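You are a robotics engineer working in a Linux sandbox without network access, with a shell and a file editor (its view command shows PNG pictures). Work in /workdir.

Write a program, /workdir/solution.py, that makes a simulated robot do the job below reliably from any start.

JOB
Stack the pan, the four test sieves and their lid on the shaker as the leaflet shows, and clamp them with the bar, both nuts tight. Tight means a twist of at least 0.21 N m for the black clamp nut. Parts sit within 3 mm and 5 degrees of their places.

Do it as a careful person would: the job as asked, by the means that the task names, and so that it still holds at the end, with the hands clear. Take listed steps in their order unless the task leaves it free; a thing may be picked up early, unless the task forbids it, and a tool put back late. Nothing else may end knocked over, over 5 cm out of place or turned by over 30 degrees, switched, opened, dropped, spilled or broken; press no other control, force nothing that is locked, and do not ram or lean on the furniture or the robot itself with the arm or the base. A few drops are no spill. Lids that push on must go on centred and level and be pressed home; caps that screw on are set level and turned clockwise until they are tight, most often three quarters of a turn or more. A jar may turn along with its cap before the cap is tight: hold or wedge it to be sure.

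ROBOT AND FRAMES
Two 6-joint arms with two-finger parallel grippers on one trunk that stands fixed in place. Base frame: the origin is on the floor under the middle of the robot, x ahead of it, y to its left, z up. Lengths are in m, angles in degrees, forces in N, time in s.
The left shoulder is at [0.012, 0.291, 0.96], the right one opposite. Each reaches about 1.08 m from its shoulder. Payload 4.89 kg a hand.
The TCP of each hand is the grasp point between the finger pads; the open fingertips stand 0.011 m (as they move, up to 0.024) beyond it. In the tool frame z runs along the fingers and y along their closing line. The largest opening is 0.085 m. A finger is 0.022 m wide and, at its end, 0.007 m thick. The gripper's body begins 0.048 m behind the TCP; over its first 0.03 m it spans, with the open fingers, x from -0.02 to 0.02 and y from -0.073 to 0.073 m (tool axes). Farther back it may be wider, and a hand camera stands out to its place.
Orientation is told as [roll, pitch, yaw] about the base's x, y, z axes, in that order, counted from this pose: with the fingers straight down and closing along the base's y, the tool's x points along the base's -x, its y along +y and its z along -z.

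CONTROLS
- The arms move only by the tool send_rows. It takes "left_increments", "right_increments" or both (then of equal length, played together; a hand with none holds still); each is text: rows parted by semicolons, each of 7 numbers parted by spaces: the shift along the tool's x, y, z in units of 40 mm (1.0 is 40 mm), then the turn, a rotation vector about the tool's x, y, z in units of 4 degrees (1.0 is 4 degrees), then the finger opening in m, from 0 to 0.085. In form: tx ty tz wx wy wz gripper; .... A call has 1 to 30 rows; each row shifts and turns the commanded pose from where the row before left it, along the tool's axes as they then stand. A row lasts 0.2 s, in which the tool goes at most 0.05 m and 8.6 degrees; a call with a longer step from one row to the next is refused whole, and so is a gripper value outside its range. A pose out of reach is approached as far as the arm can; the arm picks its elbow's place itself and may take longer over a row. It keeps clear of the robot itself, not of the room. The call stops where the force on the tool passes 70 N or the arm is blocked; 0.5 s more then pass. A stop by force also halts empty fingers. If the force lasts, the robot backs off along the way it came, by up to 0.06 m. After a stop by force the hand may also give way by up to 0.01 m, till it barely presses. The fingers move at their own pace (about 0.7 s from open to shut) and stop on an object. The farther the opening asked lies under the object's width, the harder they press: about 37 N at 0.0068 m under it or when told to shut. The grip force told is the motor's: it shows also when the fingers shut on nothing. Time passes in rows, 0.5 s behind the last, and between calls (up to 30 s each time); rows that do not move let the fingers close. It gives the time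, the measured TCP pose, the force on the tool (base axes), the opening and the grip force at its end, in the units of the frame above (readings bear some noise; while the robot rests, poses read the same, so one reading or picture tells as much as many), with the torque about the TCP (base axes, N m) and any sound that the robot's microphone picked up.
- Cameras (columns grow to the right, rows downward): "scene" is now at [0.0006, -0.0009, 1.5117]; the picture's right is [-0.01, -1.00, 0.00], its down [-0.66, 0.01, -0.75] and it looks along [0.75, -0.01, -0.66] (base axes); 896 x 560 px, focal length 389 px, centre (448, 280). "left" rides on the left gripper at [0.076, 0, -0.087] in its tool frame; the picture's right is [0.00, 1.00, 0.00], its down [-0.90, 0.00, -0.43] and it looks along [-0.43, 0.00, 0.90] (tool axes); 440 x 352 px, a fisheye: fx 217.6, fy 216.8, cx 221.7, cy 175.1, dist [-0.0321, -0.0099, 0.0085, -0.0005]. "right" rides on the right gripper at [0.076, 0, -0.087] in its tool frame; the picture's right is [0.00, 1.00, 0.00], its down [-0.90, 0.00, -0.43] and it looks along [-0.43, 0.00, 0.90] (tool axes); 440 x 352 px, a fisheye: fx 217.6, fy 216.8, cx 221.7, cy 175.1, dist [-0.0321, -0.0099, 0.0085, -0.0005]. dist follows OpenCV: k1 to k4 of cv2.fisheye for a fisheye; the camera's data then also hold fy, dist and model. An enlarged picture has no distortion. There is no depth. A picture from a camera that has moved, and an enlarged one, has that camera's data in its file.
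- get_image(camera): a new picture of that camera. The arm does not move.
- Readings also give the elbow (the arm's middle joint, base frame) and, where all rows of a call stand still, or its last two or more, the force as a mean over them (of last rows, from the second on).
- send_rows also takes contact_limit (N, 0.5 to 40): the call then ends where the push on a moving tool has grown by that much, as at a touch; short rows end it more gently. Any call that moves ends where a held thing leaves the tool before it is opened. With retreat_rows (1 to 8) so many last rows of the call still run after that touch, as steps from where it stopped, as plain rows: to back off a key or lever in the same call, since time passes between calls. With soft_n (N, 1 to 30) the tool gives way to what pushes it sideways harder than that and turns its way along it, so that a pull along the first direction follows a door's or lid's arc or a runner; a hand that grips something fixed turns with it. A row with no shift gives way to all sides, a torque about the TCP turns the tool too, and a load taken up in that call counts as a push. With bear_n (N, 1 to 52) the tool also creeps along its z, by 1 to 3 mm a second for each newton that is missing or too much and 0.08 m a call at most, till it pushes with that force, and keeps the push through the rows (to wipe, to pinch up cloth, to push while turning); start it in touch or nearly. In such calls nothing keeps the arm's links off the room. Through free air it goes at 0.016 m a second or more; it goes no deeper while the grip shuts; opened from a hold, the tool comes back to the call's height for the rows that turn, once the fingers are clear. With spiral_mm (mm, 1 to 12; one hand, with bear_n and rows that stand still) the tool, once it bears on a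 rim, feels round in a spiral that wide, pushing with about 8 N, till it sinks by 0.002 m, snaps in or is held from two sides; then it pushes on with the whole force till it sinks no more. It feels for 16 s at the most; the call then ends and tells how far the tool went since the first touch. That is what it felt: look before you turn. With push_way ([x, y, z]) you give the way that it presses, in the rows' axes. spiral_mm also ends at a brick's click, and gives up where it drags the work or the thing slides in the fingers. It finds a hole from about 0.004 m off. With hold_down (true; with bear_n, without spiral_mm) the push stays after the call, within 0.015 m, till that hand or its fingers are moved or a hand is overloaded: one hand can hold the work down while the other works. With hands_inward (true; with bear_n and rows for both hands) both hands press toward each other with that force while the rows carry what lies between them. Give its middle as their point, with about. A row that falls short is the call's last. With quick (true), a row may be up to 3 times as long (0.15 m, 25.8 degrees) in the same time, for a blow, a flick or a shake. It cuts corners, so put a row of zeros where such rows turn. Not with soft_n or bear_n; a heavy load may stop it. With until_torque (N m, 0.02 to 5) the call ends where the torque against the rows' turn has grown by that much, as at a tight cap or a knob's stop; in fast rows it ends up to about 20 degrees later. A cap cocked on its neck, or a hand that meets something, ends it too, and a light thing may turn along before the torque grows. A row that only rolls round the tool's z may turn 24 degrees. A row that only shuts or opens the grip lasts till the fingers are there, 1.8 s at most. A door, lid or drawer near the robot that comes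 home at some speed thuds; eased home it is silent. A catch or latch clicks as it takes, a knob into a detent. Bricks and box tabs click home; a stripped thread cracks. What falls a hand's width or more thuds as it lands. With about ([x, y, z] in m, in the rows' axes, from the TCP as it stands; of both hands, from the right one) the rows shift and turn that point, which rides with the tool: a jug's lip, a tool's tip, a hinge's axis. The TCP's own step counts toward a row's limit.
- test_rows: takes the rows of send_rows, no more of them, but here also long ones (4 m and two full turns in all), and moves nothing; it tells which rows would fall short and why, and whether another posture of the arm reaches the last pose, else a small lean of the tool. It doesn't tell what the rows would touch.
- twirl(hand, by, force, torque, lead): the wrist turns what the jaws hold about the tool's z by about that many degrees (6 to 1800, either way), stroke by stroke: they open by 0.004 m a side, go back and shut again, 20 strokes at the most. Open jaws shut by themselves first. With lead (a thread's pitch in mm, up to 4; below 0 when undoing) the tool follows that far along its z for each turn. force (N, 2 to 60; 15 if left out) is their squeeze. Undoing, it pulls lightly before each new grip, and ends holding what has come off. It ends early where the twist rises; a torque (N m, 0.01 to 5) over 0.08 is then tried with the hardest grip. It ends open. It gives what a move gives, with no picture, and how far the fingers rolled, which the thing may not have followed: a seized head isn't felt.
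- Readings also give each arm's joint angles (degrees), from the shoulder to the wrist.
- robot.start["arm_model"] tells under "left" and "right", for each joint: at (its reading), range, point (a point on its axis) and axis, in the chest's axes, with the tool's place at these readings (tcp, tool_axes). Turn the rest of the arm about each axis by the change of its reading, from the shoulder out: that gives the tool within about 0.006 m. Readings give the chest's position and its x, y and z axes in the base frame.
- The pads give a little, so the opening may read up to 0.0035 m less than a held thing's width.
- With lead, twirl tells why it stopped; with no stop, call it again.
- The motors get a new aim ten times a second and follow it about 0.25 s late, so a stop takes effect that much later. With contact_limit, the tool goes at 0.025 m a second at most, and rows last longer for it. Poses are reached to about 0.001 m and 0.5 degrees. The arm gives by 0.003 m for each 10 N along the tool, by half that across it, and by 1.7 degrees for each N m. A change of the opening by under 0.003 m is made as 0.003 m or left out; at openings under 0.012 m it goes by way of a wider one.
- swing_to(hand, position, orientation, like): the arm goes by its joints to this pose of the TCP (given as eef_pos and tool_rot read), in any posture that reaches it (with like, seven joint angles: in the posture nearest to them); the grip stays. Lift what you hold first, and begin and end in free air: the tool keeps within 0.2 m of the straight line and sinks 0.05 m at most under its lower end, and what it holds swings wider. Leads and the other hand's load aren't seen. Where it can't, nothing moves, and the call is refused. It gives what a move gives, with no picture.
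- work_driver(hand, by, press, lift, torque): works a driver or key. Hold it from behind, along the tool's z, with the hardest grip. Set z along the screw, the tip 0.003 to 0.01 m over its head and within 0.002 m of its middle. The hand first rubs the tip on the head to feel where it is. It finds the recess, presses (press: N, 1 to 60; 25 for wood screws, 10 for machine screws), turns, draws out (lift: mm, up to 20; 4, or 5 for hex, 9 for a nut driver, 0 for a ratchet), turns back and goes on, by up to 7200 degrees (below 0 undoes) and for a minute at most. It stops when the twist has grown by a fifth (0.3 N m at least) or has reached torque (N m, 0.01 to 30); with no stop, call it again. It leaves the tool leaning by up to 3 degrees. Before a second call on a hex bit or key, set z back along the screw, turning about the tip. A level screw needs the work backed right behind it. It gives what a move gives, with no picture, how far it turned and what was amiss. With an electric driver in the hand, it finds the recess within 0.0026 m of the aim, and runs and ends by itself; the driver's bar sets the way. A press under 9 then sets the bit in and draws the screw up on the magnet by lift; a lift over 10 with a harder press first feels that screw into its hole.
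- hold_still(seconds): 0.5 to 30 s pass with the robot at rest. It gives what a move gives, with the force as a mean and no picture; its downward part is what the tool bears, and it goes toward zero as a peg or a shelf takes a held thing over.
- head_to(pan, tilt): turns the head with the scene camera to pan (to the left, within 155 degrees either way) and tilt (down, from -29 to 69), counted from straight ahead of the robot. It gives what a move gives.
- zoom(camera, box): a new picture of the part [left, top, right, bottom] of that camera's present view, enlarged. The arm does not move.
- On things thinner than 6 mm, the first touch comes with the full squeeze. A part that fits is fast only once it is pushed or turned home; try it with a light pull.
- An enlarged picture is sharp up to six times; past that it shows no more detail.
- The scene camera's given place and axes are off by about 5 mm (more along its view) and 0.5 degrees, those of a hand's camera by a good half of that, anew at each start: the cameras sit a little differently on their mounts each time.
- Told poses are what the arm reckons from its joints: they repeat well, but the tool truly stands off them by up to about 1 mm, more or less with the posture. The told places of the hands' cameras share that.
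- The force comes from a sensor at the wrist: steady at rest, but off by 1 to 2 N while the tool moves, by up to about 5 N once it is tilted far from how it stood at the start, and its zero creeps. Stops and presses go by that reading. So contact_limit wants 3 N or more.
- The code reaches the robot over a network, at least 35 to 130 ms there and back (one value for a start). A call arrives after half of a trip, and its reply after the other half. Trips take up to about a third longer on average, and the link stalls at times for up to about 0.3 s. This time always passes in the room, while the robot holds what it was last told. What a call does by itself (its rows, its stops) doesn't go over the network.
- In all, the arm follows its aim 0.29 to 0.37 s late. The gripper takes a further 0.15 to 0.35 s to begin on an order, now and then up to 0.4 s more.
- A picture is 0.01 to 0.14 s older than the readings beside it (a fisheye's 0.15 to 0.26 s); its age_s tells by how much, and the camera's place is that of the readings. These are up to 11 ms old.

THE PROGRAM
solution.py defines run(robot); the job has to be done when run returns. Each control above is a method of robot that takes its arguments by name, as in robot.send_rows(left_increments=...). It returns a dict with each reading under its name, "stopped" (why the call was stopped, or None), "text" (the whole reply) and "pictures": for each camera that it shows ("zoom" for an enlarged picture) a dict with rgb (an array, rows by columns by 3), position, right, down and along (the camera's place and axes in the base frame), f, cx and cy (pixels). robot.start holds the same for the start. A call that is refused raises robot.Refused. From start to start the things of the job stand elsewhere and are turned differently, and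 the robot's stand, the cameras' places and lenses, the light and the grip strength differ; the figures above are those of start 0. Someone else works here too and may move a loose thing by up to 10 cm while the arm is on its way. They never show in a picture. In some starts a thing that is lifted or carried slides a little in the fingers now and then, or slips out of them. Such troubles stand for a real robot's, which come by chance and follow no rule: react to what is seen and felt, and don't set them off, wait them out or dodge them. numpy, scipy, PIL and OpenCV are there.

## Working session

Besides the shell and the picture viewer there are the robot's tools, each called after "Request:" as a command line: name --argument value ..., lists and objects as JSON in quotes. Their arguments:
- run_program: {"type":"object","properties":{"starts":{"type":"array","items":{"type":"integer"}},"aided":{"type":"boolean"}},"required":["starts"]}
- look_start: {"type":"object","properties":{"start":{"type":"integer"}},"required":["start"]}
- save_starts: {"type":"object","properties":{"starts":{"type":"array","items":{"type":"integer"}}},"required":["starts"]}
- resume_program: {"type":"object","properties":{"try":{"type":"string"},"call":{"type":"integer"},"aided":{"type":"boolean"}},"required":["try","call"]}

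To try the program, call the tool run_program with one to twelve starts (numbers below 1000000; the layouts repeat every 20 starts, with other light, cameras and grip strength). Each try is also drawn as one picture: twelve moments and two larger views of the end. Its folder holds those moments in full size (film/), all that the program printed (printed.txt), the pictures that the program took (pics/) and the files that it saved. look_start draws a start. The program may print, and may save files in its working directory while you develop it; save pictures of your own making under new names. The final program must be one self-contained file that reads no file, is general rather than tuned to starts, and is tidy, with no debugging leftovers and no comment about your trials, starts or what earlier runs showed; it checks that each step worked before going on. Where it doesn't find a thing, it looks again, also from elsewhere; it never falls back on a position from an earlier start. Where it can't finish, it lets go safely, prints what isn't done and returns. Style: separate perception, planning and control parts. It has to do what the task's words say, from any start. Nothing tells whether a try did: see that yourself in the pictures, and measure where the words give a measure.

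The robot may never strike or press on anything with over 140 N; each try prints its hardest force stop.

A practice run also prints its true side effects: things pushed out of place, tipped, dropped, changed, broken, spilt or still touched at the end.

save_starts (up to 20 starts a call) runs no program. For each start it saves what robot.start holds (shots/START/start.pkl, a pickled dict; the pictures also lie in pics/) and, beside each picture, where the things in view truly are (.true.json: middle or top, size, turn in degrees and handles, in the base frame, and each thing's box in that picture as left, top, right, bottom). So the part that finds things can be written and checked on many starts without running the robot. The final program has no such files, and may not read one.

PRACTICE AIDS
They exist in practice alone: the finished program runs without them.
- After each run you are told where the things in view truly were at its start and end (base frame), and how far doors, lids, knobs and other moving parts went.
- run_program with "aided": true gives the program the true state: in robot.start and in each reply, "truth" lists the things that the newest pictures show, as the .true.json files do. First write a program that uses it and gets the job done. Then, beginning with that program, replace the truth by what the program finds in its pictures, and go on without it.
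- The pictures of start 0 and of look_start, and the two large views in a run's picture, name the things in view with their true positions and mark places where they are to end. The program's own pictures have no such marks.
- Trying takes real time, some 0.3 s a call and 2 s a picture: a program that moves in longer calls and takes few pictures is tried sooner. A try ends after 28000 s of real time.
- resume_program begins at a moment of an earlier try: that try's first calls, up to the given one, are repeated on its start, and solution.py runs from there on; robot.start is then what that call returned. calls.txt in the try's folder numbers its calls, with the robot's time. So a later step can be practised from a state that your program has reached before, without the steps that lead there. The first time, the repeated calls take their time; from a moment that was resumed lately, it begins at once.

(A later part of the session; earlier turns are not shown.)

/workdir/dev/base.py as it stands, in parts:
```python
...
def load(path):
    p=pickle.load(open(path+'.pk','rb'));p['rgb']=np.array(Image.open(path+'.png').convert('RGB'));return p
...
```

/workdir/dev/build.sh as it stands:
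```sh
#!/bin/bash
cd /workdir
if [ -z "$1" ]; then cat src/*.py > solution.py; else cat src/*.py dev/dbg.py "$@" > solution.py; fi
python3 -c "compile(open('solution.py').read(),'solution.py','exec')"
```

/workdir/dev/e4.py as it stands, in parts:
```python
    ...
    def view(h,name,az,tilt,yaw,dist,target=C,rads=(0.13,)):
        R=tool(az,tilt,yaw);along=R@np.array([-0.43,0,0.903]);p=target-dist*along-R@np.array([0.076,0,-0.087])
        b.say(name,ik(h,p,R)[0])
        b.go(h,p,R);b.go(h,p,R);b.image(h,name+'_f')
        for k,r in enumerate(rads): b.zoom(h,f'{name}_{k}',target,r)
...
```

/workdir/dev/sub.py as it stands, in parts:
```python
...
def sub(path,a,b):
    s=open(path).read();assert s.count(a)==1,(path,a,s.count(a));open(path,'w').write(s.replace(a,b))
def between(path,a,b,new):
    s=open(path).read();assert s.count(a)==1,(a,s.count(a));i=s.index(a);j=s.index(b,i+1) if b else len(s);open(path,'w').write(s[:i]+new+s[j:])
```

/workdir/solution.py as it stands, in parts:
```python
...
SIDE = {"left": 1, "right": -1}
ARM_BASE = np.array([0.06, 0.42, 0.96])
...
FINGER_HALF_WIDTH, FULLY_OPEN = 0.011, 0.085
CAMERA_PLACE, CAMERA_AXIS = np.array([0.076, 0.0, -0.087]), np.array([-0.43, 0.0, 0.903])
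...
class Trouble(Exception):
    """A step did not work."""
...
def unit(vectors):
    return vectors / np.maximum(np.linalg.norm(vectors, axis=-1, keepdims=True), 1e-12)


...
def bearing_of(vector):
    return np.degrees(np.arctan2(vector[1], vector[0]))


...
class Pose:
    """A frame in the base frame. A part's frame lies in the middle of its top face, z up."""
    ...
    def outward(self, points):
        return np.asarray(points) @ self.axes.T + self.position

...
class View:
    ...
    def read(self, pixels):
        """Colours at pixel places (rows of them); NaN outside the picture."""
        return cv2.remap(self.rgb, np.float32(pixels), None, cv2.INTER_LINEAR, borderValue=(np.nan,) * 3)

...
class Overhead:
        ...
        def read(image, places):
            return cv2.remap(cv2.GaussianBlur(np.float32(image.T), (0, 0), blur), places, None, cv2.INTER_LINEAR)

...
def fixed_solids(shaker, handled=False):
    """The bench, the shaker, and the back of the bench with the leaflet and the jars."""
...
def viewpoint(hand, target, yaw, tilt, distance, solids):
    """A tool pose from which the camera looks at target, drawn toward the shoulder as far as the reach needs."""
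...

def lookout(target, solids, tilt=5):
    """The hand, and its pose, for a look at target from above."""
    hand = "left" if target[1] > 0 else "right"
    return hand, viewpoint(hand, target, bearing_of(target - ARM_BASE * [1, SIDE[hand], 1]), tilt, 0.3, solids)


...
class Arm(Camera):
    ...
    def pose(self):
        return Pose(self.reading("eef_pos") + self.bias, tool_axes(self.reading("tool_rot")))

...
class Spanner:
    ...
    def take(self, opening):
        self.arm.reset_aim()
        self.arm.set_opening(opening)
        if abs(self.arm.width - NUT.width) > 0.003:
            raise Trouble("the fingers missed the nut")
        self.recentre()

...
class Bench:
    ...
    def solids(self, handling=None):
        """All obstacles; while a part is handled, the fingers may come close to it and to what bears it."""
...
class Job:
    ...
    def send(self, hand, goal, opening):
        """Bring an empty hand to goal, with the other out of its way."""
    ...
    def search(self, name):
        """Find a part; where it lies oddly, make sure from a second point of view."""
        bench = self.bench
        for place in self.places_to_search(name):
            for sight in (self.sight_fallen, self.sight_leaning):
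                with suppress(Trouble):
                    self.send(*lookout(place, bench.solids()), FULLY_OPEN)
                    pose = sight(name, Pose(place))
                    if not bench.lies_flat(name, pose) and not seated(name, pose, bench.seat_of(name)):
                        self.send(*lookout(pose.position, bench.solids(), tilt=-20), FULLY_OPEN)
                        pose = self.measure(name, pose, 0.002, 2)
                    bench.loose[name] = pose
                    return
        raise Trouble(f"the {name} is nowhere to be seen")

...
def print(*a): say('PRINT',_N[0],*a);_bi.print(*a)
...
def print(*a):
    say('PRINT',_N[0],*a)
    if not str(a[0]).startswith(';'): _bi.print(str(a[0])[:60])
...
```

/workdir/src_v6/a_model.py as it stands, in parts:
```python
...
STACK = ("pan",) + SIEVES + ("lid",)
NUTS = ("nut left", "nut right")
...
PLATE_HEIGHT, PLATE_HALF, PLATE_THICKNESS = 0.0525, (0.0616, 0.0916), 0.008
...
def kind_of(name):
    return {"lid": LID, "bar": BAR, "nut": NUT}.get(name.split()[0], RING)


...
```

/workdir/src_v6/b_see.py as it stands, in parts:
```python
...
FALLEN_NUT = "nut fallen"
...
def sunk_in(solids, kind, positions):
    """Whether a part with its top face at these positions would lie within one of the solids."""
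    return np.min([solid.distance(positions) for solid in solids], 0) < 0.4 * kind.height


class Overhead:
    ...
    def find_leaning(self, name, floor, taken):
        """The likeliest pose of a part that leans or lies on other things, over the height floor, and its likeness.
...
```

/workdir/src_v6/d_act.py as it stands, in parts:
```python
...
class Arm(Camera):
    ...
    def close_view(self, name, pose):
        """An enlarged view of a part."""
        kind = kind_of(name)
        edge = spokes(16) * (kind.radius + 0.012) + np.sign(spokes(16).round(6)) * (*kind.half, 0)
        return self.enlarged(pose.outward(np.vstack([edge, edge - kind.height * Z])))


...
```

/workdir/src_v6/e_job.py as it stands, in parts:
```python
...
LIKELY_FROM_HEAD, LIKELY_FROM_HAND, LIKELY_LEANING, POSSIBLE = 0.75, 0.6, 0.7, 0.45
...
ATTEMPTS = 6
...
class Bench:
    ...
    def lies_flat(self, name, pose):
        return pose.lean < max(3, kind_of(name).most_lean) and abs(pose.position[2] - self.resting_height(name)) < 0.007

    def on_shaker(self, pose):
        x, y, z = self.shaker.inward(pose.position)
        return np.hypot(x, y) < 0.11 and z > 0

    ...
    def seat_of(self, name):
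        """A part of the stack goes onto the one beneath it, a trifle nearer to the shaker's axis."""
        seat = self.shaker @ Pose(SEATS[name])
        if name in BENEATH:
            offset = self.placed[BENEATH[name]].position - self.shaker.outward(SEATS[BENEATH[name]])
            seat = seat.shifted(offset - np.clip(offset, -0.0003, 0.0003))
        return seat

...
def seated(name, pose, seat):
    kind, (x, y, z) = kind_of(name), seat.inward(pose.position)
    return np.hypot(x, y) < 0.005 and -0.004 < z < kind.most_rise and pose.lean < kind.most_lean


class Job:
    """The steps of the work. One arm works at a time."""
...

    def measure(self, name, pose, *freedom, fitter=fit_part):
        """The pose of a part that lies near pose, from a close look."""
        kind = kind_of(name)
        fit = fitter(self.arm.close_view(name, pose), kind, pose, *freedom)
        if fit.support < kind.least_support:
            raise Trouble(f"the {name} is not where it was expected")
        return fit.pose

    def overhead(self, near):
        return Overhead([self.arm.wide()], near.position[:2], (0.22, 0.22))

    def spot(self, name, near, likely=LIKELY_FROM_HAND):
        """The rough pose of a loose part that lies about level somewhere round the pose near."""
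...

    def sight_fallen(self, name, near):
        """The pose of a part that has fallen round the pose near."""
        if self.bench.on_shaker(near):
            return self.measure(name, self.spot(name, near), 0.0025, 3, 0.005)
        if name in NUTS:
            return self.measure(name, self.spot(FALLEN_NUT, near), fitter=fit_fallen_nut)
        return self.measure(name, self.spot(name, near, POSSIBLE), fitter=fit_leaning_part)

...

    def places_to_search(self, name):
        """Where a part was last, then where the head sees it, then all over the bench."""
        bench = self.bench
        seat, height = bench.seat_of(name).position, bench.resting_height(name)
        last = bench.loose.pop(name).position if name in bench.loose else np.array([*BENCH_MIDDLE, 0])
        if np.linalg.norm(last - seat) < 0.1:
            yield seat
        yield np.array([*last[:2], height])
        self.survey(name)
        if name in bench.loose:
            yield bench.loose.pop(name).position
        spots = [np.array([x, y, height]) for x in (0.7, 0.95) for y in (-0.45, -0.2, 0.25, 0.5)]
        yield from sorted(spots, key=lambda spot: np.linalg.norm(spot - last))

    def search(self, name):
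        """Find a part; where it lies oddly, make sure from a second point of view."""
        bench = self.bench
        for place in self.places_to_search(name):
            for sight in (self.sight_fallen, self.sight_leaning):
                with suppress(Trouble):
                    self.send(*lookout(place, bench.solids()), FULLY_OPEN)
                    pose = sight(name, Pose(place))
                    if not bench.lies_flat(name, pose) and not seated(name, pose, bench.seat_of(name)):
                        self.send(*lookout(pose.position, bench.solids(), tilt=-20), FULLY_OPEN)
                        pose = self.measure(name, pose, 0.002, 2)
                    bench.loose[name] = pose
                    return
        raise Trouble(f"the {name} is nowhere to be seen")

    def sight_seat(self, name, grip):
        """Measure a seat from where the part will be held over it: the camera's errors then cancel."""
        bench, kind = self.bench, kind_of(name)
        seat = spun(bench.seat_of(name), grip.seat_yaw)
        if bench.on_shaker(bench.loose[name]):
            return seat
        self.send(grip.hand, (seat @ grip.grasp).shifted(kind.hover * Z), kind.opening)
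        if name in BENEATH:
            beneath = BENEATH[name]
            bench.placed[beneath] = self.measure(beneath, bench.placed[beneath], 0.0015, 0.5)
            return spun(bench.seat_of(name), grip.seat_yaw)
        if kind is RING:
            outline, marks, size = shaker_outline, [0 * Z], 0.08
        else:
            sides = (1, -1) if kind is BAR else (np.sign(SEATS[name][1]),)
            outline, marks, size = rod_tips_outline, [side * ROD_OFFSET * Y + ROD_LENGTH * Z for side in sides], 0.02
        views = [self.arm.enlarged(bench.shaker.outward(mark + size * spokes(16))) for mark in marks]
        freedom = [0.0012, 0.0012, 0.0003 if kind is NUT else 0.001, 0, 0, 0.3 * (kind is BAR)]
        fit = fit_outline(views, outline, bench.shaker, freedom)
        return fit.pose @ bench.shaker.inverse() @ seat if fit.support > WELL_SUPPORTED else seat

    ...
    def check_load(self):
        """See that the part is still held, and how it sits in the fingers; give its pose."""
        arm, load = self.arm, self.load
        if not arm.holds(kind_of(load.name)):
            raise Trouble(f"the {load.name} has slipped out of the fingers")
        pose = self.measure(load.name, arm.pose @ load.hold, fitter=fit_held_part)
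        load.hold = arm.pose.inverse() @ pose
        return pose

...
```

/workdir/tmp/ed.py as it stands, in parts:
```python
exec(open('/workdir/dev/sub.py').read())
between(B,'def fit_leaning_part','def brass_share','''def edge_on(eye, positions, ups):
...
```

```bash
cd /workdir; cat dev/sub.py; python3 - <<'E'
exec(open('dev/sub.py').read())
sub(C,'''def lookout(target, solids, tilt=5):
    """The hand, and its pose, for a look at target from above."""
    hand = "left" if target[1] > 0 else "right"
    return hand, viewpoint(hand, target, bearing_of(target - ARM_BASE * [1, SIDE[hand], 1]), tilt, 0.3, solids)
''','''FIRST_LOOK, SECOND_LOOK = ((0, 5), (0, 25)), ((0, -20), (55, 10), (-55, 10), (0, 30))


def lookout(target, solids, choices):
    """The hand, and its pose, for a look at target from above: the first choice of turn and tilt that it can take."""
    hand = "left" if target[1] > 0 else "right"
    ahead = bearing_of(target - ARM_BASE * [1, SIDE[hand], 1])
    for turn, tilt in choices:
        with suppress(Trouble):
            return hand, viewpoint(hand, target, ahead + turn, tilt, 0.3, solids)
    raise Trouble("no hand can get a view")
''')
sub(J,'self.send(*lookout(place, bench.solids()), FULLY_OPEN)','self.send(*lookout(place, bench.solids(), FIRST_LOOK), FULLY_OPEN)')
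sub(J,'lookout(pose.position, bench.solids(), tilt=-20)','lookout(pose.position, bench.solids(), SECOND_LOOK)')
E
dev/build.sh; python3 - <<'E'
import sys; sys.path.insert(0,'/workdir')
from solution import *
import solution as S
sh=Pose(np.array([.875,.05,.7925])); sol=fixed_solids(sh)
for x in (.65,.8,.9,1.0,1.08):
    row=[]
    for y in (-.5,-.3,-.08,.2,.45):
        t=np.array([x,y,.77]); r=[]
        for ch in (FIRST_LOOK,SECOND_LOOK):
            try:
                h,p=lookout(t,sol,ch); cam=p.outward(CAMERA_PLACE); d=unit(t-cam); r.append(d); off=np.degrees(np.arccos(d@(p.axes@unit(CAMERA_AXIS))))
            except Trouble: r.append(None)
        row.append('None' if any(v is None for v in r) else '%3.0f(off %2.0f)'%(np.degrees(np.arccos(r[0]@r[1])),off))
    print(x,row)
E
```

```text
A,B,C,D,J=['/workdir/src/'+f for f in('a_model.py','b_see.py','c_plan.py','d_act.py','e_job.py')]
def sub(path,a,b):
    s=open(path).read();assert s.count(a)==1,(path,a,s.count(a));open(path,'w').write(s.replace(a,b))
def between(path,a,b,new):
    s=open(path).read();assert s.count(a)==1,(a,s.count(a));i=s.index(a);j=s.index(b,i+1) if b else len(s);open(path,'w').write(s[:i]+new+s[j:])
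0.65 [' 25(off  0)', ' 25(off  0)', ' 25(off  0)', ' 25(off nan)', ' 25(off nan)']
0.8 [' 25(off  0)', ' 25(off  0)', ' 14(off 11)', ' 22(off  3)', ' 25(off  0)']
0.9 ['  9(off 16)', '  9(off 16)', '  0(off 25)', '  4(off 21)', '  9(off 16)']
1.0 [' 28(off  3)', ' 28(off  3)', ' 26(off 10)', ' 27(off  5)', ' 29(off nan)']
1.08 [' 24(off 15)', ' 24(off 15)', ' 22(off 21)', ' 23(off 17)', ' 24(off 15)']<stdin>:11: RuntimeWarning: invalid value encountered in arccos
```

```bash
cd /workdir; dev/build.sh dev/drop.py
```

```text
(no output)
```

Request:
run_program --starts '[103,105,106,102]' --aided true

```text
start 103: the program ran to its end; ended at 856 s after 441 calls; force stops 0; side effects: none; picture: runs/043_start103/film.png
truly, at the start (base frame, m): steel catch pan middle [0.803, -0.167, 0.756], turned -88.0 degrees; blue test sieve middle [0.919, 0.414, 0.756], turned -96.0 degrees; green test sieve middle [0.859, -0.299, 0.756], turned -88.0 degrees; yellow test sieve middle [0.723, 0.318, 0.756], turned -94.0 degrees; red test sieve middle [0.89, 0.273, 0.756], turned -100.0 degrees; sieve lid middle [1.028, -0.076, 0.757], turned -112.0 degrees; clamp bar middle [0.682, 0.056, 0.758], turned -103.0 degrees; black clamp nut middle [0.76, 0.19, 0.748], turned -29.0 degrees; black clamp nut middle [0.662, -0.112, 0.748], turned -18.0 degrees; bar rest middle [0.682, 0.056, 0.746], turned -103.0 degrees
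truly, at the end (base frame, m): steel catch pan middle [0.875, 0.05, 0.81], turned -86.0 degrees; blue test sieve middle [0.875, 0.05, 0.835], turned -94.0 degrees; green test sieve middle [0.876, 0.05, 0.86], turned -86.0 degrees; yellow test sieve middle [0.875, 0.05, 0.885], turned -2.0 degrees; red test sieve middle [0.875, 0.05, 0.91], turned -99.0 degrees; sieve lid middle [0.874, 0.049, 0.936], turned -162.0 degrees; clamp bar middle [0.875, 0.05, 0.934], turned -90.0 degrees; black clamp nut middle [0.875, 0.124, 0.955], turned -99.0 degrees; black clamp nut middle [0.875, -0.024, 0.955], turned -20.0 degrees
the nut left is not tight; the nut right is not tight

start 105: the program ran to its end; ended at 1363 s after 675 calls; force stops 0; side effects: sv nut1 on the floor; picture: runs/043_start105/film.png
truly, at the start (base frame, m): steel catch pan middle [0.796, -0.14, 0.756], turned -107.0 degrees; blue test sieve middle [0.901, 0.448, 0.756], turned -86.0 degrees; green test sieve middle [0.908, -0.318, 0.756], turned -129.0 degrees; yellow test sieve middle [0.702, 0.379, 0.756], turned -71.0 degrees; red test sieve middle [0.901, 0.285, 0.756], turned -77.0 degrees; sieve lid middle [0.978, -0.16, 0.757], turned -101.0 degrees; clamp bar middle [0.71, 0.065, 0.758], turned -93.0 degrees; black clamp nut middle [0.723, 0.277, 0.748], turned -16.0 degrees; black clamp nut middle [0.663, -0.07, 0.748], turned 24.0 degrees
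truly, at the end (base frame, m): steel catch pan middle [0.875, 0.05, 0.81], turned -108.0 degrees; blue test sieve middle [0.875, 0.05, 0.835], turned -87.0 degrees; green test sieve middle [0.875, 0.05, 0.86], turned -131.0 degrees; yellow test sieve middle [0.875, 0.05, 0.885], turned -75.0 degrees; red test sieve middle [0.875, 0.05, 0.91], turned -83.0 degrees; sieve lid middle [0.876, 0.05, 0.936], turned -97.0 degrees; clamp bar middle [0.875, 0.05, 0.934], turned -90.0 degrees; black clamp nut middle [0.875, 0.124, 0.955], turned 20.0 degrees; black clamp nut middle [0.082, 0.476, 0.016], turned -39.0 degrees
the green has slipped out of the fingers; trying again
the nut right is nowhere to be seen; trying again
the nut right is nowhere to be seen; trying again
the nut right is nowhere to be seen; trying again
the nut right is nowhere to be seen; trying again
Giving up: 5 attempts have failed
the nut right is not in place; the nut left is not tight; th

start 106: the program ran to its end; ended at 914 s after 463 calls; force stops 0; side effects: none; picture: runs/043_start106/film.png
truly, at the start (base frame, m): steel catch pan middle [0.791, -0.172, 0.756], turned -103.0 degrees; blue test sieve middle [0.963, 0.424, 0.756], turned -107.0 degrees; green test sieve middle [0.907, -0.343, 0.756], turned -80.0 degrees; yellow test sieve middle [0.705, 0.391, 0.756], turned -113.0 degrees; red test sieve middle [0.887, 0.28, 0.756], turned -83.0 degrees; sieve lid middle [0.95, -0.182, 0.757], turned -57.0 degrees; clamp bar middle [0.724, 0.015, 0.758], turned -80.0 degrees; black clamp nut middle [0.664, 0.172, 0.748], turned 8.0 degrees; black clamp nut middle [0.662, -0.139, 0.748], turned 11.0 degrees
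truly, at the end (base frame, m): steel catch pan middle [0.875, 0.05, 0.81], turned -100.0 degrees; blue test sieve middle [0.875, 0.05, 0.835], turned -109.0 degrees; green test sieve middle [0.876, 0.05, 0.86], turned -82.0 degrees; yellow test sieve middle [0.876, 0.05, 0.885], turned -112.0 degrees; red test sieve middle [0.875, 0.049, 0.91], turned -83.0 degrees; sieve lid middle [0.875, 0.049, 0.936], turned -61.0 degrees; clamp bar middle [0.876, 0.05, 0.934], turned -90.0 degrees; black clamp nut middle [0.875, 0.124, 0.955], turned 15.0 degrees; black clamp nut middle [0.875, -0.024, 0.955], turned 76.0 degrees
the blue is not where it was expected; trying again
the blue is not where it was expected; trying again
the blue is not where it was expected; trying again
the nut left is not tight; the nut right is not tight

start 102: the program ran to its end; ended at 752 s after 398 calls; force stops 0; side effects: none; picture: runs/043_start102/film.png
truly, at the start (base frame, m): steel catch pan middle [0.802, -0.171, 0.756], turned -96.0 degrees; blue test sieve middle [0.898, 0.427, 0.756], turned -92.0 degrees; green test sieve middle [0.744, -0.313, 0.756], turned -109.0 degrees; yellow test sieve middle [0.702, 0.361, 0.756], turned -68.0 degrees; red test sieve middle [0.912, 0.271, 0.756], turned -73.0 degrees; sieve lid middle [0.977, -0.19, 0.757], turned -66.0 degrees; clamp bar middle [0.708, 0.029, 0.758], turned -87.0 degrees; black clamp nut middle [0.66, 0.159, 0.748], turned -29.0 degrees; black clamp nut middle [0.697, -0.12, 0.748], turned 6.0 degrees
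truly, at the end (base frame, m): steel catch pan middle [0.875, 0.049, 0.81], turned -156.0 degrees; blue test sieve middle [0.876, 0.05, 0.835], turned -90.0 degrees; green test sieve middle [0.876, 0.049, 0.86], turned -108.0 degrees; yellow test sieve middle [0.875, 0.05, 0.885], turned -66.0 degrees; red test sieve middle [0.876, 0.05, 0.91], turned -46.0 degrees; sieve lid middle [0.875, 0.05, 0.936], turned -52.0 degrees; clamp bar middle [0.875, 0.051, 0.934], turned -90.0 degrees; black clamp nut middle [0.875, 0.124, 0.955], turned -38.0 degrees; black clamp nut middle [0.875, -0.024, 0.955], turned 5.0 degrees
the nut left is not tight; the nut right is not tight
```

```bash
cd /workdir; grep -E -A1 "DROP [0-9]+ nut" runs/04[23]_start*/log.txt | grep DROP | cut -c1-200; grep -E "LANDED [0-9]+ nut" runs/04[23]_start*/log.txt | cut -c1-200; echo; awk '/DROP [0-9]+ blue/,/DROP [0-9]+ green/' runs/043_start106/log.txt | grep -vE "^   aim|^ #" | cut -c1-200
```

```text
runs/042_start100/log.txt:DROP 434 nut left 2 [0.7607 0.2073 0.8534]
runs/042_start100/log.txt:DROP 504 nut right 2 [ 0.6799 -0.0814  0.8464]
runs/042_start104/log.txt:DROP 317 nut left 5 [0.7284 0.1718 0.8957]
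runs/043_start102/log.txt:DROP 327 nut left 3 [0.705  0.151  0.8679]
runs/043_start102/log.txt:DROP 367 nut right 7 [ 0.7558 -0.0497  0.9319]
runs/043_start103/log.txt:DROP 340 nut left 3 [0.7862 0.1578 0.8814]
runs/043_start103/log.txt:DROP 415 nut right 3 [ 0.7013 -0.0895  0.863 ]
runs/043_start105/log.txt:DROP 339 nut left 4 [0.7595 0.2205 0.88  ]
runs/043_start105/log.txt:DROP 376 nut right 7 [ 0.7654 -0.0387  0.9428]
runs/043_start106/log.txt:DROP 351 nut left 3 [0.709  0.1599 0.8674]
runs/043_start106/log.txt:DROP 388 nut right 6 [ 0.7426 -0.0762  0.9139]
runs/042_start100/log.txt:LANDED 439 nut fallen [0.615, 0.159, 0.748] tilt 180 [0.74, 0.757]
runs/042_start100/log.txt:LANDED 509 nut fallen [0.678, -0.079, 0.748] tilt 0 [0.74, 0.757]
runs/042_start104/log.txt:LANDED 322 nut fallen [0.674, -0.139, 0.748] tilt 0 [0.74, 0.757]
runs/043_start102/log.txt:LANDED 332 nut fallen [0.653, 0.242, 0.748] tilt 0 [0.74, 0.757]
runs/043_start102/log.txt:LANDED 372 nut right [0.875, 0.124, 0.955] tilt 0 [0.946, 0.963]
runs/043_start103/log.txt:LANDED 345 nut left [0.627, 0.168, 0.748] tilt 180 [0.74, 0.757]
runs/043_start103/log.txt:LANDED 420 nut fallen [0.766, -0.007, 0.748] tilt 0 [0.74, 0.757]
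runs/043_start105/log.txt:LANDED 344 nut fallen [0.634, 0.124, 0.748] tilt 0 [0.74, 0.757]
runs/043_start105/log.txt:LANDED 381 nut right [0.875, 0.124, 0.955] tilt 0 [0.946, 0.963]
runs/043_start106/log.txt:LANDED 356 nut fallen [0.711, 0.158, 0.748] tilt 0 [0.74, 0.757]
runs/043_start106/log.txt:LANDED 393 nut fallen [0.762, 0.007, 0.752] tilt 168 [0.739, 0.764]

DROP 81 blue 5 [0.8525 0.3281 0.8467]
PRINT 81 ; trying again
  find 86 blue [0.9168 0.3506 0.7713] -0 like 0.91
LANDED 86 blue [0.906, 0.353, 0.774] tilt 24 [0.736, 0.812]
  leanfit 87 rin at [0.9173 0.362  0.7758] d [ 0.5 11.4  4.5] lean 25.4 sup 0.56 err [ 11.3   9.  -36.2] tilt 24
  fit 89 rin at [0.9166 0.3624 0.776 ] d [-0.7  0.4  0.3] [-2.5  1.1 -0.1] lean 28.1 sup 0.53 err [ 10.6   9.4 -36. ] tilt 24
PLAN blue left cost 0.76 tool [ 0.  5. 82.] [ 0.  5. 82.]
  fit 91 rin at [0.8749 0.0502 0.8262] d [0.1 0.  0.3] [ 0. -0.  0.] lean 0.2 sup 0.84 err [-0.1  0.2  0.2] tilt 0
  fit 93 rin at [0.9164 0.3616 0.7764] d [-0.1 -0.8  0.3] [ 0.5  1.5 -0.8] lean 28.1 sup 0.48 err [ 10.4   8.6 -35.6] tilt 24
PRINT 93 the blue is not where it was expected; trying again
  find 97 blue [0.9156 0.3494 0.7713] -0 like 1.27
  leanfit 98 rin at [0.9179 0.3581 0.7705] d [ 2.3  8.7 -0.8] lean 24.3 sup 0.55 err [ 11.9   5.1 -41.5] tilt 24
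  fit 100 rin at [0.917  0.3581 0.7676] d [-0.9  0.1 -2.9] [-0.1 -0.1  0.1] lean 24.4 sup 0.54 err [ 11.    5.1 -44.4] tilt 24
PLAN blue left cost 0.76 tool [ 0. -5. 75.] [ 0. -5. 75.]
  fit 102 rin at [0.8744 0.0505 0.8259] d [-0.5  0.3 -0.3] [0.1 0.1 0. ] lean 0.1 sup 0.77 err [-0.6  0.5 -0.1] tilt 0
  fit 104 rin at [0.9169 0.3563 0.7677] d [-0.1 -1.8  0.1] [ 1.4 -0.8  0.2] lean 22.9 sup 0.49 err [ 10.9   3.3 -44.3] tilt 24
PRINT 104 the blue is not where it was expected; trying again
  find 108 blue [0.916  0.3496 0.7713] -0 like 1.27
  leanfit 109 rin at [0.918  0.3584 0.7707] d [ 1.9  8.8 -0.7] lean 24.3 sup 0.53 err [ 12.    5.4 -41.3] tilt 24
  fit 111 rin at [0.9168 0.3582 0.7677] d [-1.1 -0.3 -3. ] [-0.2  0.1 -0. ] lean 24.5 sup 0.53 err [ 10.8   5.2 -44.3] tilt 24
PLAN blue left cost 0.76 tool [ 0. -5. 75.] [ 0. -5. 75.]
  fit 113 rin at [0.8748 0.0503 0.8261] d [ 0.4 -0.2  0.2] [0. 0. 0.] lean 0.1 sup 0.77 err [-0.2  0.3  0.1] tilt 0
  fit 115 rin at [0.9183 0.3565 0.7689] d [ 1.4 -1.6  1.3] [ 1.2 -1.9  0.7] lean 22.9 sup 0.48 err [ 12.3   3.5 -43.1] tilt 24
PRINT 115 the blue is not where it was expected; trying again
  find 119 blue [0.9158 0.3512 0.7713] -0 like 1.24
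  leanfit 120 rin at [0.9157 0.3591 0.776 ] d [-0.1  8.   4.7] lean 24.0 sup 0.53 err [  9.7   6.1 -36. ] tilt 24
  fit 122 rin at [0.9159 0.3582 0.7778] d [ 0.1 -0.9  1.8] [ 0.7  1.6 -0.8] lean 23.8 sup 0.49 err [  9.9   5.2 -34.2] tilt 24
  leaning 124 blue [0.9049 0.3597 0.7907] lean 29 like 1.30
  leanfit 125 rin at [0.9081 0.36   0.789 ] d [ 3.2  0.4 -1.7] lean 24.2 sup 0.66 err [  2.1   7.  -23. ] tilt 24
  fit 127 rin at [0.9079 0.3593 0.7888] d [-0.3 -0.7 -0.2] [-0.3  0.   0. ] lean 24.5 sup 0.61 err [  1.9   6.3 -23.2] tilt 24
PLAN blue left cost 0.76 tool [  0.  -5. -82.] [  0.  -5. -82.]
  fit 129 rin at [0.8758 0.0508 0.8259] d [ 1.   0.5 -0.2] [-0.3  0.1 -0. ] lean 0.3 sup 0.81 err [ 0.8  0.8 -0.1] tilt 0
  fit 131 rin at [0.9092 0.3598 0.7882] d [ 1.3  0.5 -0.6] [ 0.3 -0.3  0.1] lean 24.1 sup 0.68 err [  3.2   6.8 -23.8] tilt 24
  held 136 rin at [0.9095 0.361  0.8328] d [0.6 1.7 0.6] [ 0.1  0.  -0. ] lean 24.0 sup 0.57 err [  2.5   8.  -23.2] tilt 24
  held 138 rin at [0.8758 0.0502 0.8682] d [-0.  -0.7 -1.4] [-0.4  0.1  0. ] lean 0.5 sup 0.72 err [ 0.8  1.2 -0.8] tilt 0
  held 141 rin at [0.8757 0.051  0.8515] d [0.3 0.1 0.3] [-0.2  0.  -0. ] lean 0.3 sup 0.68 err [ 0.7  1.  -0.5] tilt 0
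SEAT 141 blue [-0.2  0.2  1. ] lean 0.3 True
  fit 145 rin at [0.8756 0.051  0.8509] d [-0.1 -0.  -0.6] [-0.   0.4 -0. ] lean 0.3 sup 0.76 err [ 0.6  1.  -0.1] tilt 0
SEAT 145 blue [-0.2  0.1  0.3] lean 0.3 True
== install green from call 145
PLAN green right cost 1.03 tool [  0.  10. -97.] [  0.  10. -97.]
  fit 148 rin at [0.8742 0.0513 0.8515] d [-1.4  0.3  0.6] [ 0.1 -0.5  0. ] lean 0.3 sup 0.81 err [-0.8  1.3  0.5] tilt 0
  find 150 green [ 0.9045 -0.3405  0.7713] -0 like 0.89
  fit 151 rin at [ 0.9062 -0.3419  0.7724] d [ 1.7 -1.4  1.1] [0. 0. 0.] lean 0.0 sup 0.75 err [-0.8  1.1  0.4] tilt 0
  held 156 rin at [ 0.9047 -0.3414  0.8168] d [-1.   0.6 -0.3] [-0.   0.3 -0. ] lean 0.4 sup 0.73 err [-0.3  0.6 -0.2] tilt 0
DROP 157 green 2 [ 0.8376 -0.2945  0.8366]
```

```bash
cd /workdir; python3 - <<'E'
exec(open('dev/sub.py').read())
between(J,'    def measure(self, name, pose, *freedom','    def overhead(','''    def fit(self, name, pose, *freedom, fitter=fit_part):
        """Take a close look at a part that lies near pose."""
        kind = kind_of(name)
        fit = fitter(self.arm.close_view(name, pose), kind, pose, *freedom)
        if fit.support < kind.least_support:
            raise Trouble(f"the {name} is not where it was expected")
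        return fit

    def measure(self, name, pose, *freedom):
        return self.fit(name, pose, *freedom).pose

''')
between(J,'    def sight_fallen(','    def places_to_search(','''    def fit_fallen(self, name, near):
        """A part that has fallen round the pose near."""
        if self.bench.on_shaker(near):
            return self.fit(name, self.spot(name, near), 0.0025, 3, 0.005)
        if name in NUTS:
            return self.fit(name, self.spot(FALLEN_NUT, near), fitter=fit_fallen_nut)
        return self.fit(name, self.spot(name, near, POSSIBLE), fitter=fit_leaning_part)

    def fit_leaning(self, name, near):
        """A part that has come to rest on other things round the pose near."""
        kind, taken = kind_of(name), self.bench.taken(name)
        floor = max(near.position[2] - kind.height - 0.02, self.bench.shaker.position[2] - PLATE_HEIGHT)
        pose, likeness = self.overhead(near).find_leaning(name, floor, taken)
        if likeness > LIKELY_LEANING:
            fit = self.fit(name, pose, fitter=fit_leaning_part)
            if not sunk_in(taken, kind, fit.pose.position):
                return fit
        raise Trouble(f"the {name} is not to be seen")

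    def sightings(self, name, place):
        """Look at a place; give the fits of a part that may lie there, the likeliest first."""
        fits = []
        with suppress(Trouble):
            self.send(*lookout(place, self.bench.solids(), FIRST_LOOK), FULLY_OPEN)
            with suppress(Trouble):
                fits.append(self.fit_fallen(name, Pose(place)))
            if not fits or self.bench.lies_oddly(name, fits[0].pose):
                fits.append(self.fit_leaning(name, Pose(place)))
        return fits if name in NUTS else sorted(fits, key=lambda fit: -fit.support)

''')
between(J,'    def search(self, name):','    def sight_seat(','''    def search(self, name):
        """Find a part; where it lies oddly, make sure from a second point of view."""
        bench = self.bench
        for place in self.places_to_search(name):
            for fit in self.sightings(name, place):
                with suppress(Trouble):
                    pose = fit.pose
                    if bench.lies_oddly(name, pose):
                        self.send(*lookout(pose.position, bench.solids(), SECOND_LOOK), FULLY_OPEN)
                        pose = self.measure(name, pose, 0.002, 2)
                    bench.loose[name] = pose
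                    return
        raise Trouble(f"the {name} is nowhere to be seen")

''')
sub(J,'''    def on_shaker(self, pose):''','''    def lies_oddly(self, name, pose):
        return not self.lies_flat(name, pose) and not seated(name, pose, self.seat_of(name))

    def on_shaker(self, pose):''')
sub(J,'pose = self.measure(load.name, arm.pose @ load.hold, fitter=fit_held_part)','pose = self.fit(load.name, arm.pose @ load.hold, fitter=fit_held_part).pose')
E
grep -n "fitter=" src/e_job.py; cat dev/baronly.py; grep -l "sight_fallen\|sight_leaning" dev/*.py
cat > dev/ringonly.py <<'E'

# two forced drops of each ring and the lid; no bar or nuts
TIMES=2;ATTEMPTS=8;SEED=7
_inst=Job.install
def install(s,name):
    if name in STACK: return _inst(s,name)
Job.install=install
E
dev/build.sh dev/drop.py dev/ringonly.py
```

```text
168:    def fit(self, name, pose, *freedom, fitter=fit_part):
202:            return self.fit(name, self.spot(FALLEN_NUT, near), fitter=fit_fallen_nut)
203:        return self.fit(name, self.spot(name, near, POSSIBLE), fitter=fit_leaning_part)
211:            fit = self.fit(name, pose, fitter=fit_leaning_part)
316:        pose = self.fit(load.name, arm.pose @ load.hold, fitter=fit_held_part).pose

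_dropped.update({n:9 for n in STACK+NUTS});ATTEMPTS=6;ROWS=(2,8);TIMES=2
```

Request:
run_program --starts '[106,100,107,108]' --aided true

```text
start 106: the program ran to its end; ended at 749 s after 360 calls; force stops 0; side effects: sv nut1 on the floor; picture: runs/044_start106/film.png
truly, at the start (base frame, m): steel catch pan middle [0.791, -0.172, 0.756], turned -103.0 degrees; blue test sieve middle [0.963, 0.424, 0.756], turned -107.0 degrees; green test sieve middle [0.907, -0.343, 0.756], turned -80.0 degrees; yellow test sieve middle [0.705, 0.391, 0.756], turned -113.0 degrees; red test sieve middle [0.887, 0.28, 0.756], turned -83.0 degrees; sieve lid middle [0.95, -0.182, 0.757], turned -57.0 degrees; clamp bar middle [0.724, 0.015, 0.758], turned -80.0 degrees; black clamp nut middle [0.664, 0.172, 0.748], turned 8.0 degrees; black clamp nut middle [0.662, -0.139, 0.748], turned 11.0 degrees
truly, at the end (base frame, m): steel catch pan middle [0.875, 0.049, 0.81], turned -135.0 degrees; blue test sieve middle [0.875, 0.049, 0.835], turned -88.0 degrees; green test sieve middle [0.875, 0.049, 0.86], turned -45.0 degrees; yellow test sieve middle [0.625, 0.203, 0.756], turned -105.0 degrees; red test sieve middle [0.887, 0.279, 0.756], turned -82.0 degrees; sieve lid middle [0.95, -0.182, 0.757], turned -57.0 degrees; clamp bar middle [0.723, 0.018, 0.758], turned -78.0 degrees; black clamp nut middle [0.631, 0.206, 0.748], turned -31.0 degrees; black clamp nut middle [0.978, -0.274, 0.008], turned -166.0 degrees
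the yellow is not where it was expected; trying again
the yellow is not where it was expected; trying again
the yellow is not where it was; trying again
the yellow is not where it was expected; trying again
the yellow is not where it was expected; trying again
the yellow is not where it was expected; trying again
Giving up: 8 attempts have failed
the yellow is not in place; the red is not in place; the lid

start 100: the program ran to its end; ended at 1063 s after 508 calls; force stops 0; side effects: none; picture: runs/044_start100/film.png
truly, at the start (base frame, m): steel catch pan middle [0.812, -0.174, 0.756], turned -88.0 degrees; blue test sieve middle [0.943, 0.441, 0.756], turned -90.0 degrees; green test sieve middle [0.849, -0.339, 0.756], turned -100.0 degrees; yellow test sieve middle [0.695, 0.302, 0.756], turned -99.0 degrees; red test sieve middle [0.927, 0.305, 0.756], turned -97.0 degrees; sieve lid middle [0.994, -0.167, 0.757], turned -74.0 degrees; clamp bar middle [0.696, 0.059, 0.758], turned -107.0 degrees; black clamp nut middle [0.795, 0.263, 0.748], turned 6.0 degrees; black clamp nut middle [0.655, -0.09, 0.748], turned 26.0 degrees; bar rest middle [0.696, 0.059, 0.746], turned -107.0 degrees
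truly, at the end (base frame, m): steel catch pan middle [0.876, 0.05, 0.81], turned -90.0 degrees; blue test sieve middle [0.875, 0.051, 0.835], turned -96.0 degrees; green test sieve middle [0.875, 0.051, 0.86], turned -101.0 degrees; yellow test sieve middle [0.876, 0.051, 0.885], turned -121.0 degrees; red test sieve middle [0.876, 0.051, 0.91], turned -62.0 degrees; sieve lid middle [0.876, 0.05, 0.936], turned -65.0 degrees; clamp bar middle [0.696, 0.061, 0.758], turned -105.0 degrees; black clamp nut middle [0.823, 0.182, 0.748], turned 53.0 degrees; black clamp nut middle [0.655, -0.09, 0.748], turned 26.0 degrees
the pan is nowhere to be seen; trying again
the pan is nowhere to be seen; trying again
the blue is not where it was; trying again
the yellow has slipped out of the fingers; trying again
the bar is not in place; the nut left is not in place; the n

start 107: the program ran to its end; ended at 855 s after 435 calls; force stops 0; side effects: none; picture: runs/044_start107/film.png
truly, at the start (base frame, m): steel catch pan middle [0.787, -0.142, 0.756], turned -87.0 degrees; blue test sieve middle [0.923, 0.432, 0.756], turned -78.0 degrees; green test sieve middle [0.789, -0.282, 0.756], turned -107.0 degrees; yellow test sieve middle [0.714, 0.341, 0.756], turned -69.0 degrees; red test sieve middle [0.858, 0.298, 0.756], turned -92.0 degrees; sieve lid middle [1.041, -0.165, 0.757], turned -84.0 degrees; clamp bar middle [0.728, 0.08, 0.758], turned -98.0 degrees; black clamp nut middle [0.746, 0.222, 0.748], turned -19.0 degrees; black clamp nut middle [0.659, -0.082, 0.748], turned 2.0 degrees; bar rest middle [0.728, 0.08, 0.746], turned -98.0 degrees
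truly, at the end (base frame, m): steel catch pan middle [0.874, 0.05, 0.81], turned -152.0 degrees; blue test sieve middle [0.875, 0.049, 0.835], turned -83.0 degrees; green test sieve middle [0.875, 0.05, 0.86], turned -108.0 degrees; yellow test sieve middle [0.875, 0.051, 0.885], turned -74.0 degrees; red test sieve middle [0.876, 0.051, 0.91], turned -136.0 degrees; sieve lid middle [0.875, 0.051, 0.936], turned -89.0 degrees; clamp bar middle [0.728, 0.083, 0.758], turned -98.0 degrees; black clamp nut middle [0.752, 0.285, 0.748], turned 6.0 degrees; black clamp nut middle [0.659, -0.082, 0.748], turned 2.0 degrees
the fingers met something on their way to the green; trying 
the bar is not in place; the nut left is not in place; the n

start 108: the program ran to its end; ended at 704 s after 373 calls; force stops 0; side effects: sv nut0 on the floor; picture: runs/044_start108/film.png
truly, at the start (base frame, m): steel catch pan middle [0.792, -0.153, 0.756], turned -93.0 degrees; blue test sieve middle [0.914, 0.399, 0.756], turned -98.0 degrees; green test sieve middle [0.812, -0.338, 0.756], turned -124.0 degrees; yellow test sieve middle [0.729, 0.413, 0.756], turned -83.0 degrees; red test sieve middle [0.862, 0.252, 0.756], turned -78.0 degrees; sieve lid middle [0.955, -0.145, 0.757], turned -107.0 degrees; clamp bar middle [0.688, 0.021, 0.758], turned -65.0 degrees; black clamp nut middle [0.754, 0.198, 0.748], turned 21.0 degrees; black clamp nut middle [0.651, -0.111, 0.748], turned -11.0 degrees
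truly, at the end (base frame, m): steel catch pan middle [0.876, 0.05, 0.81], turned -131.0 degrees; blue test sieve middle [0.876, 0.05, 0.835], turned -86.0 degrees; green test sieve middle [0.877, 0.049, 0.86], turned -126.0 degrees; yellow test sieve middle [0.876, 0.05, 0.885], turned -84.0 degrees; red test sieve middle [0.876, 0.05, 0.91], turned -83.0 degrees; sieve lid middle [0.876, 0.05, 0.936], turned -100.0 degrees; clamp bar middle [0.688, 0.022, 0.758], turned -65.0 degrees; black clamp nut middle [0.651, -0.111, 0.748], turned -11.0 degrees
the bar is not in place; the nut left is not in place; the n
```

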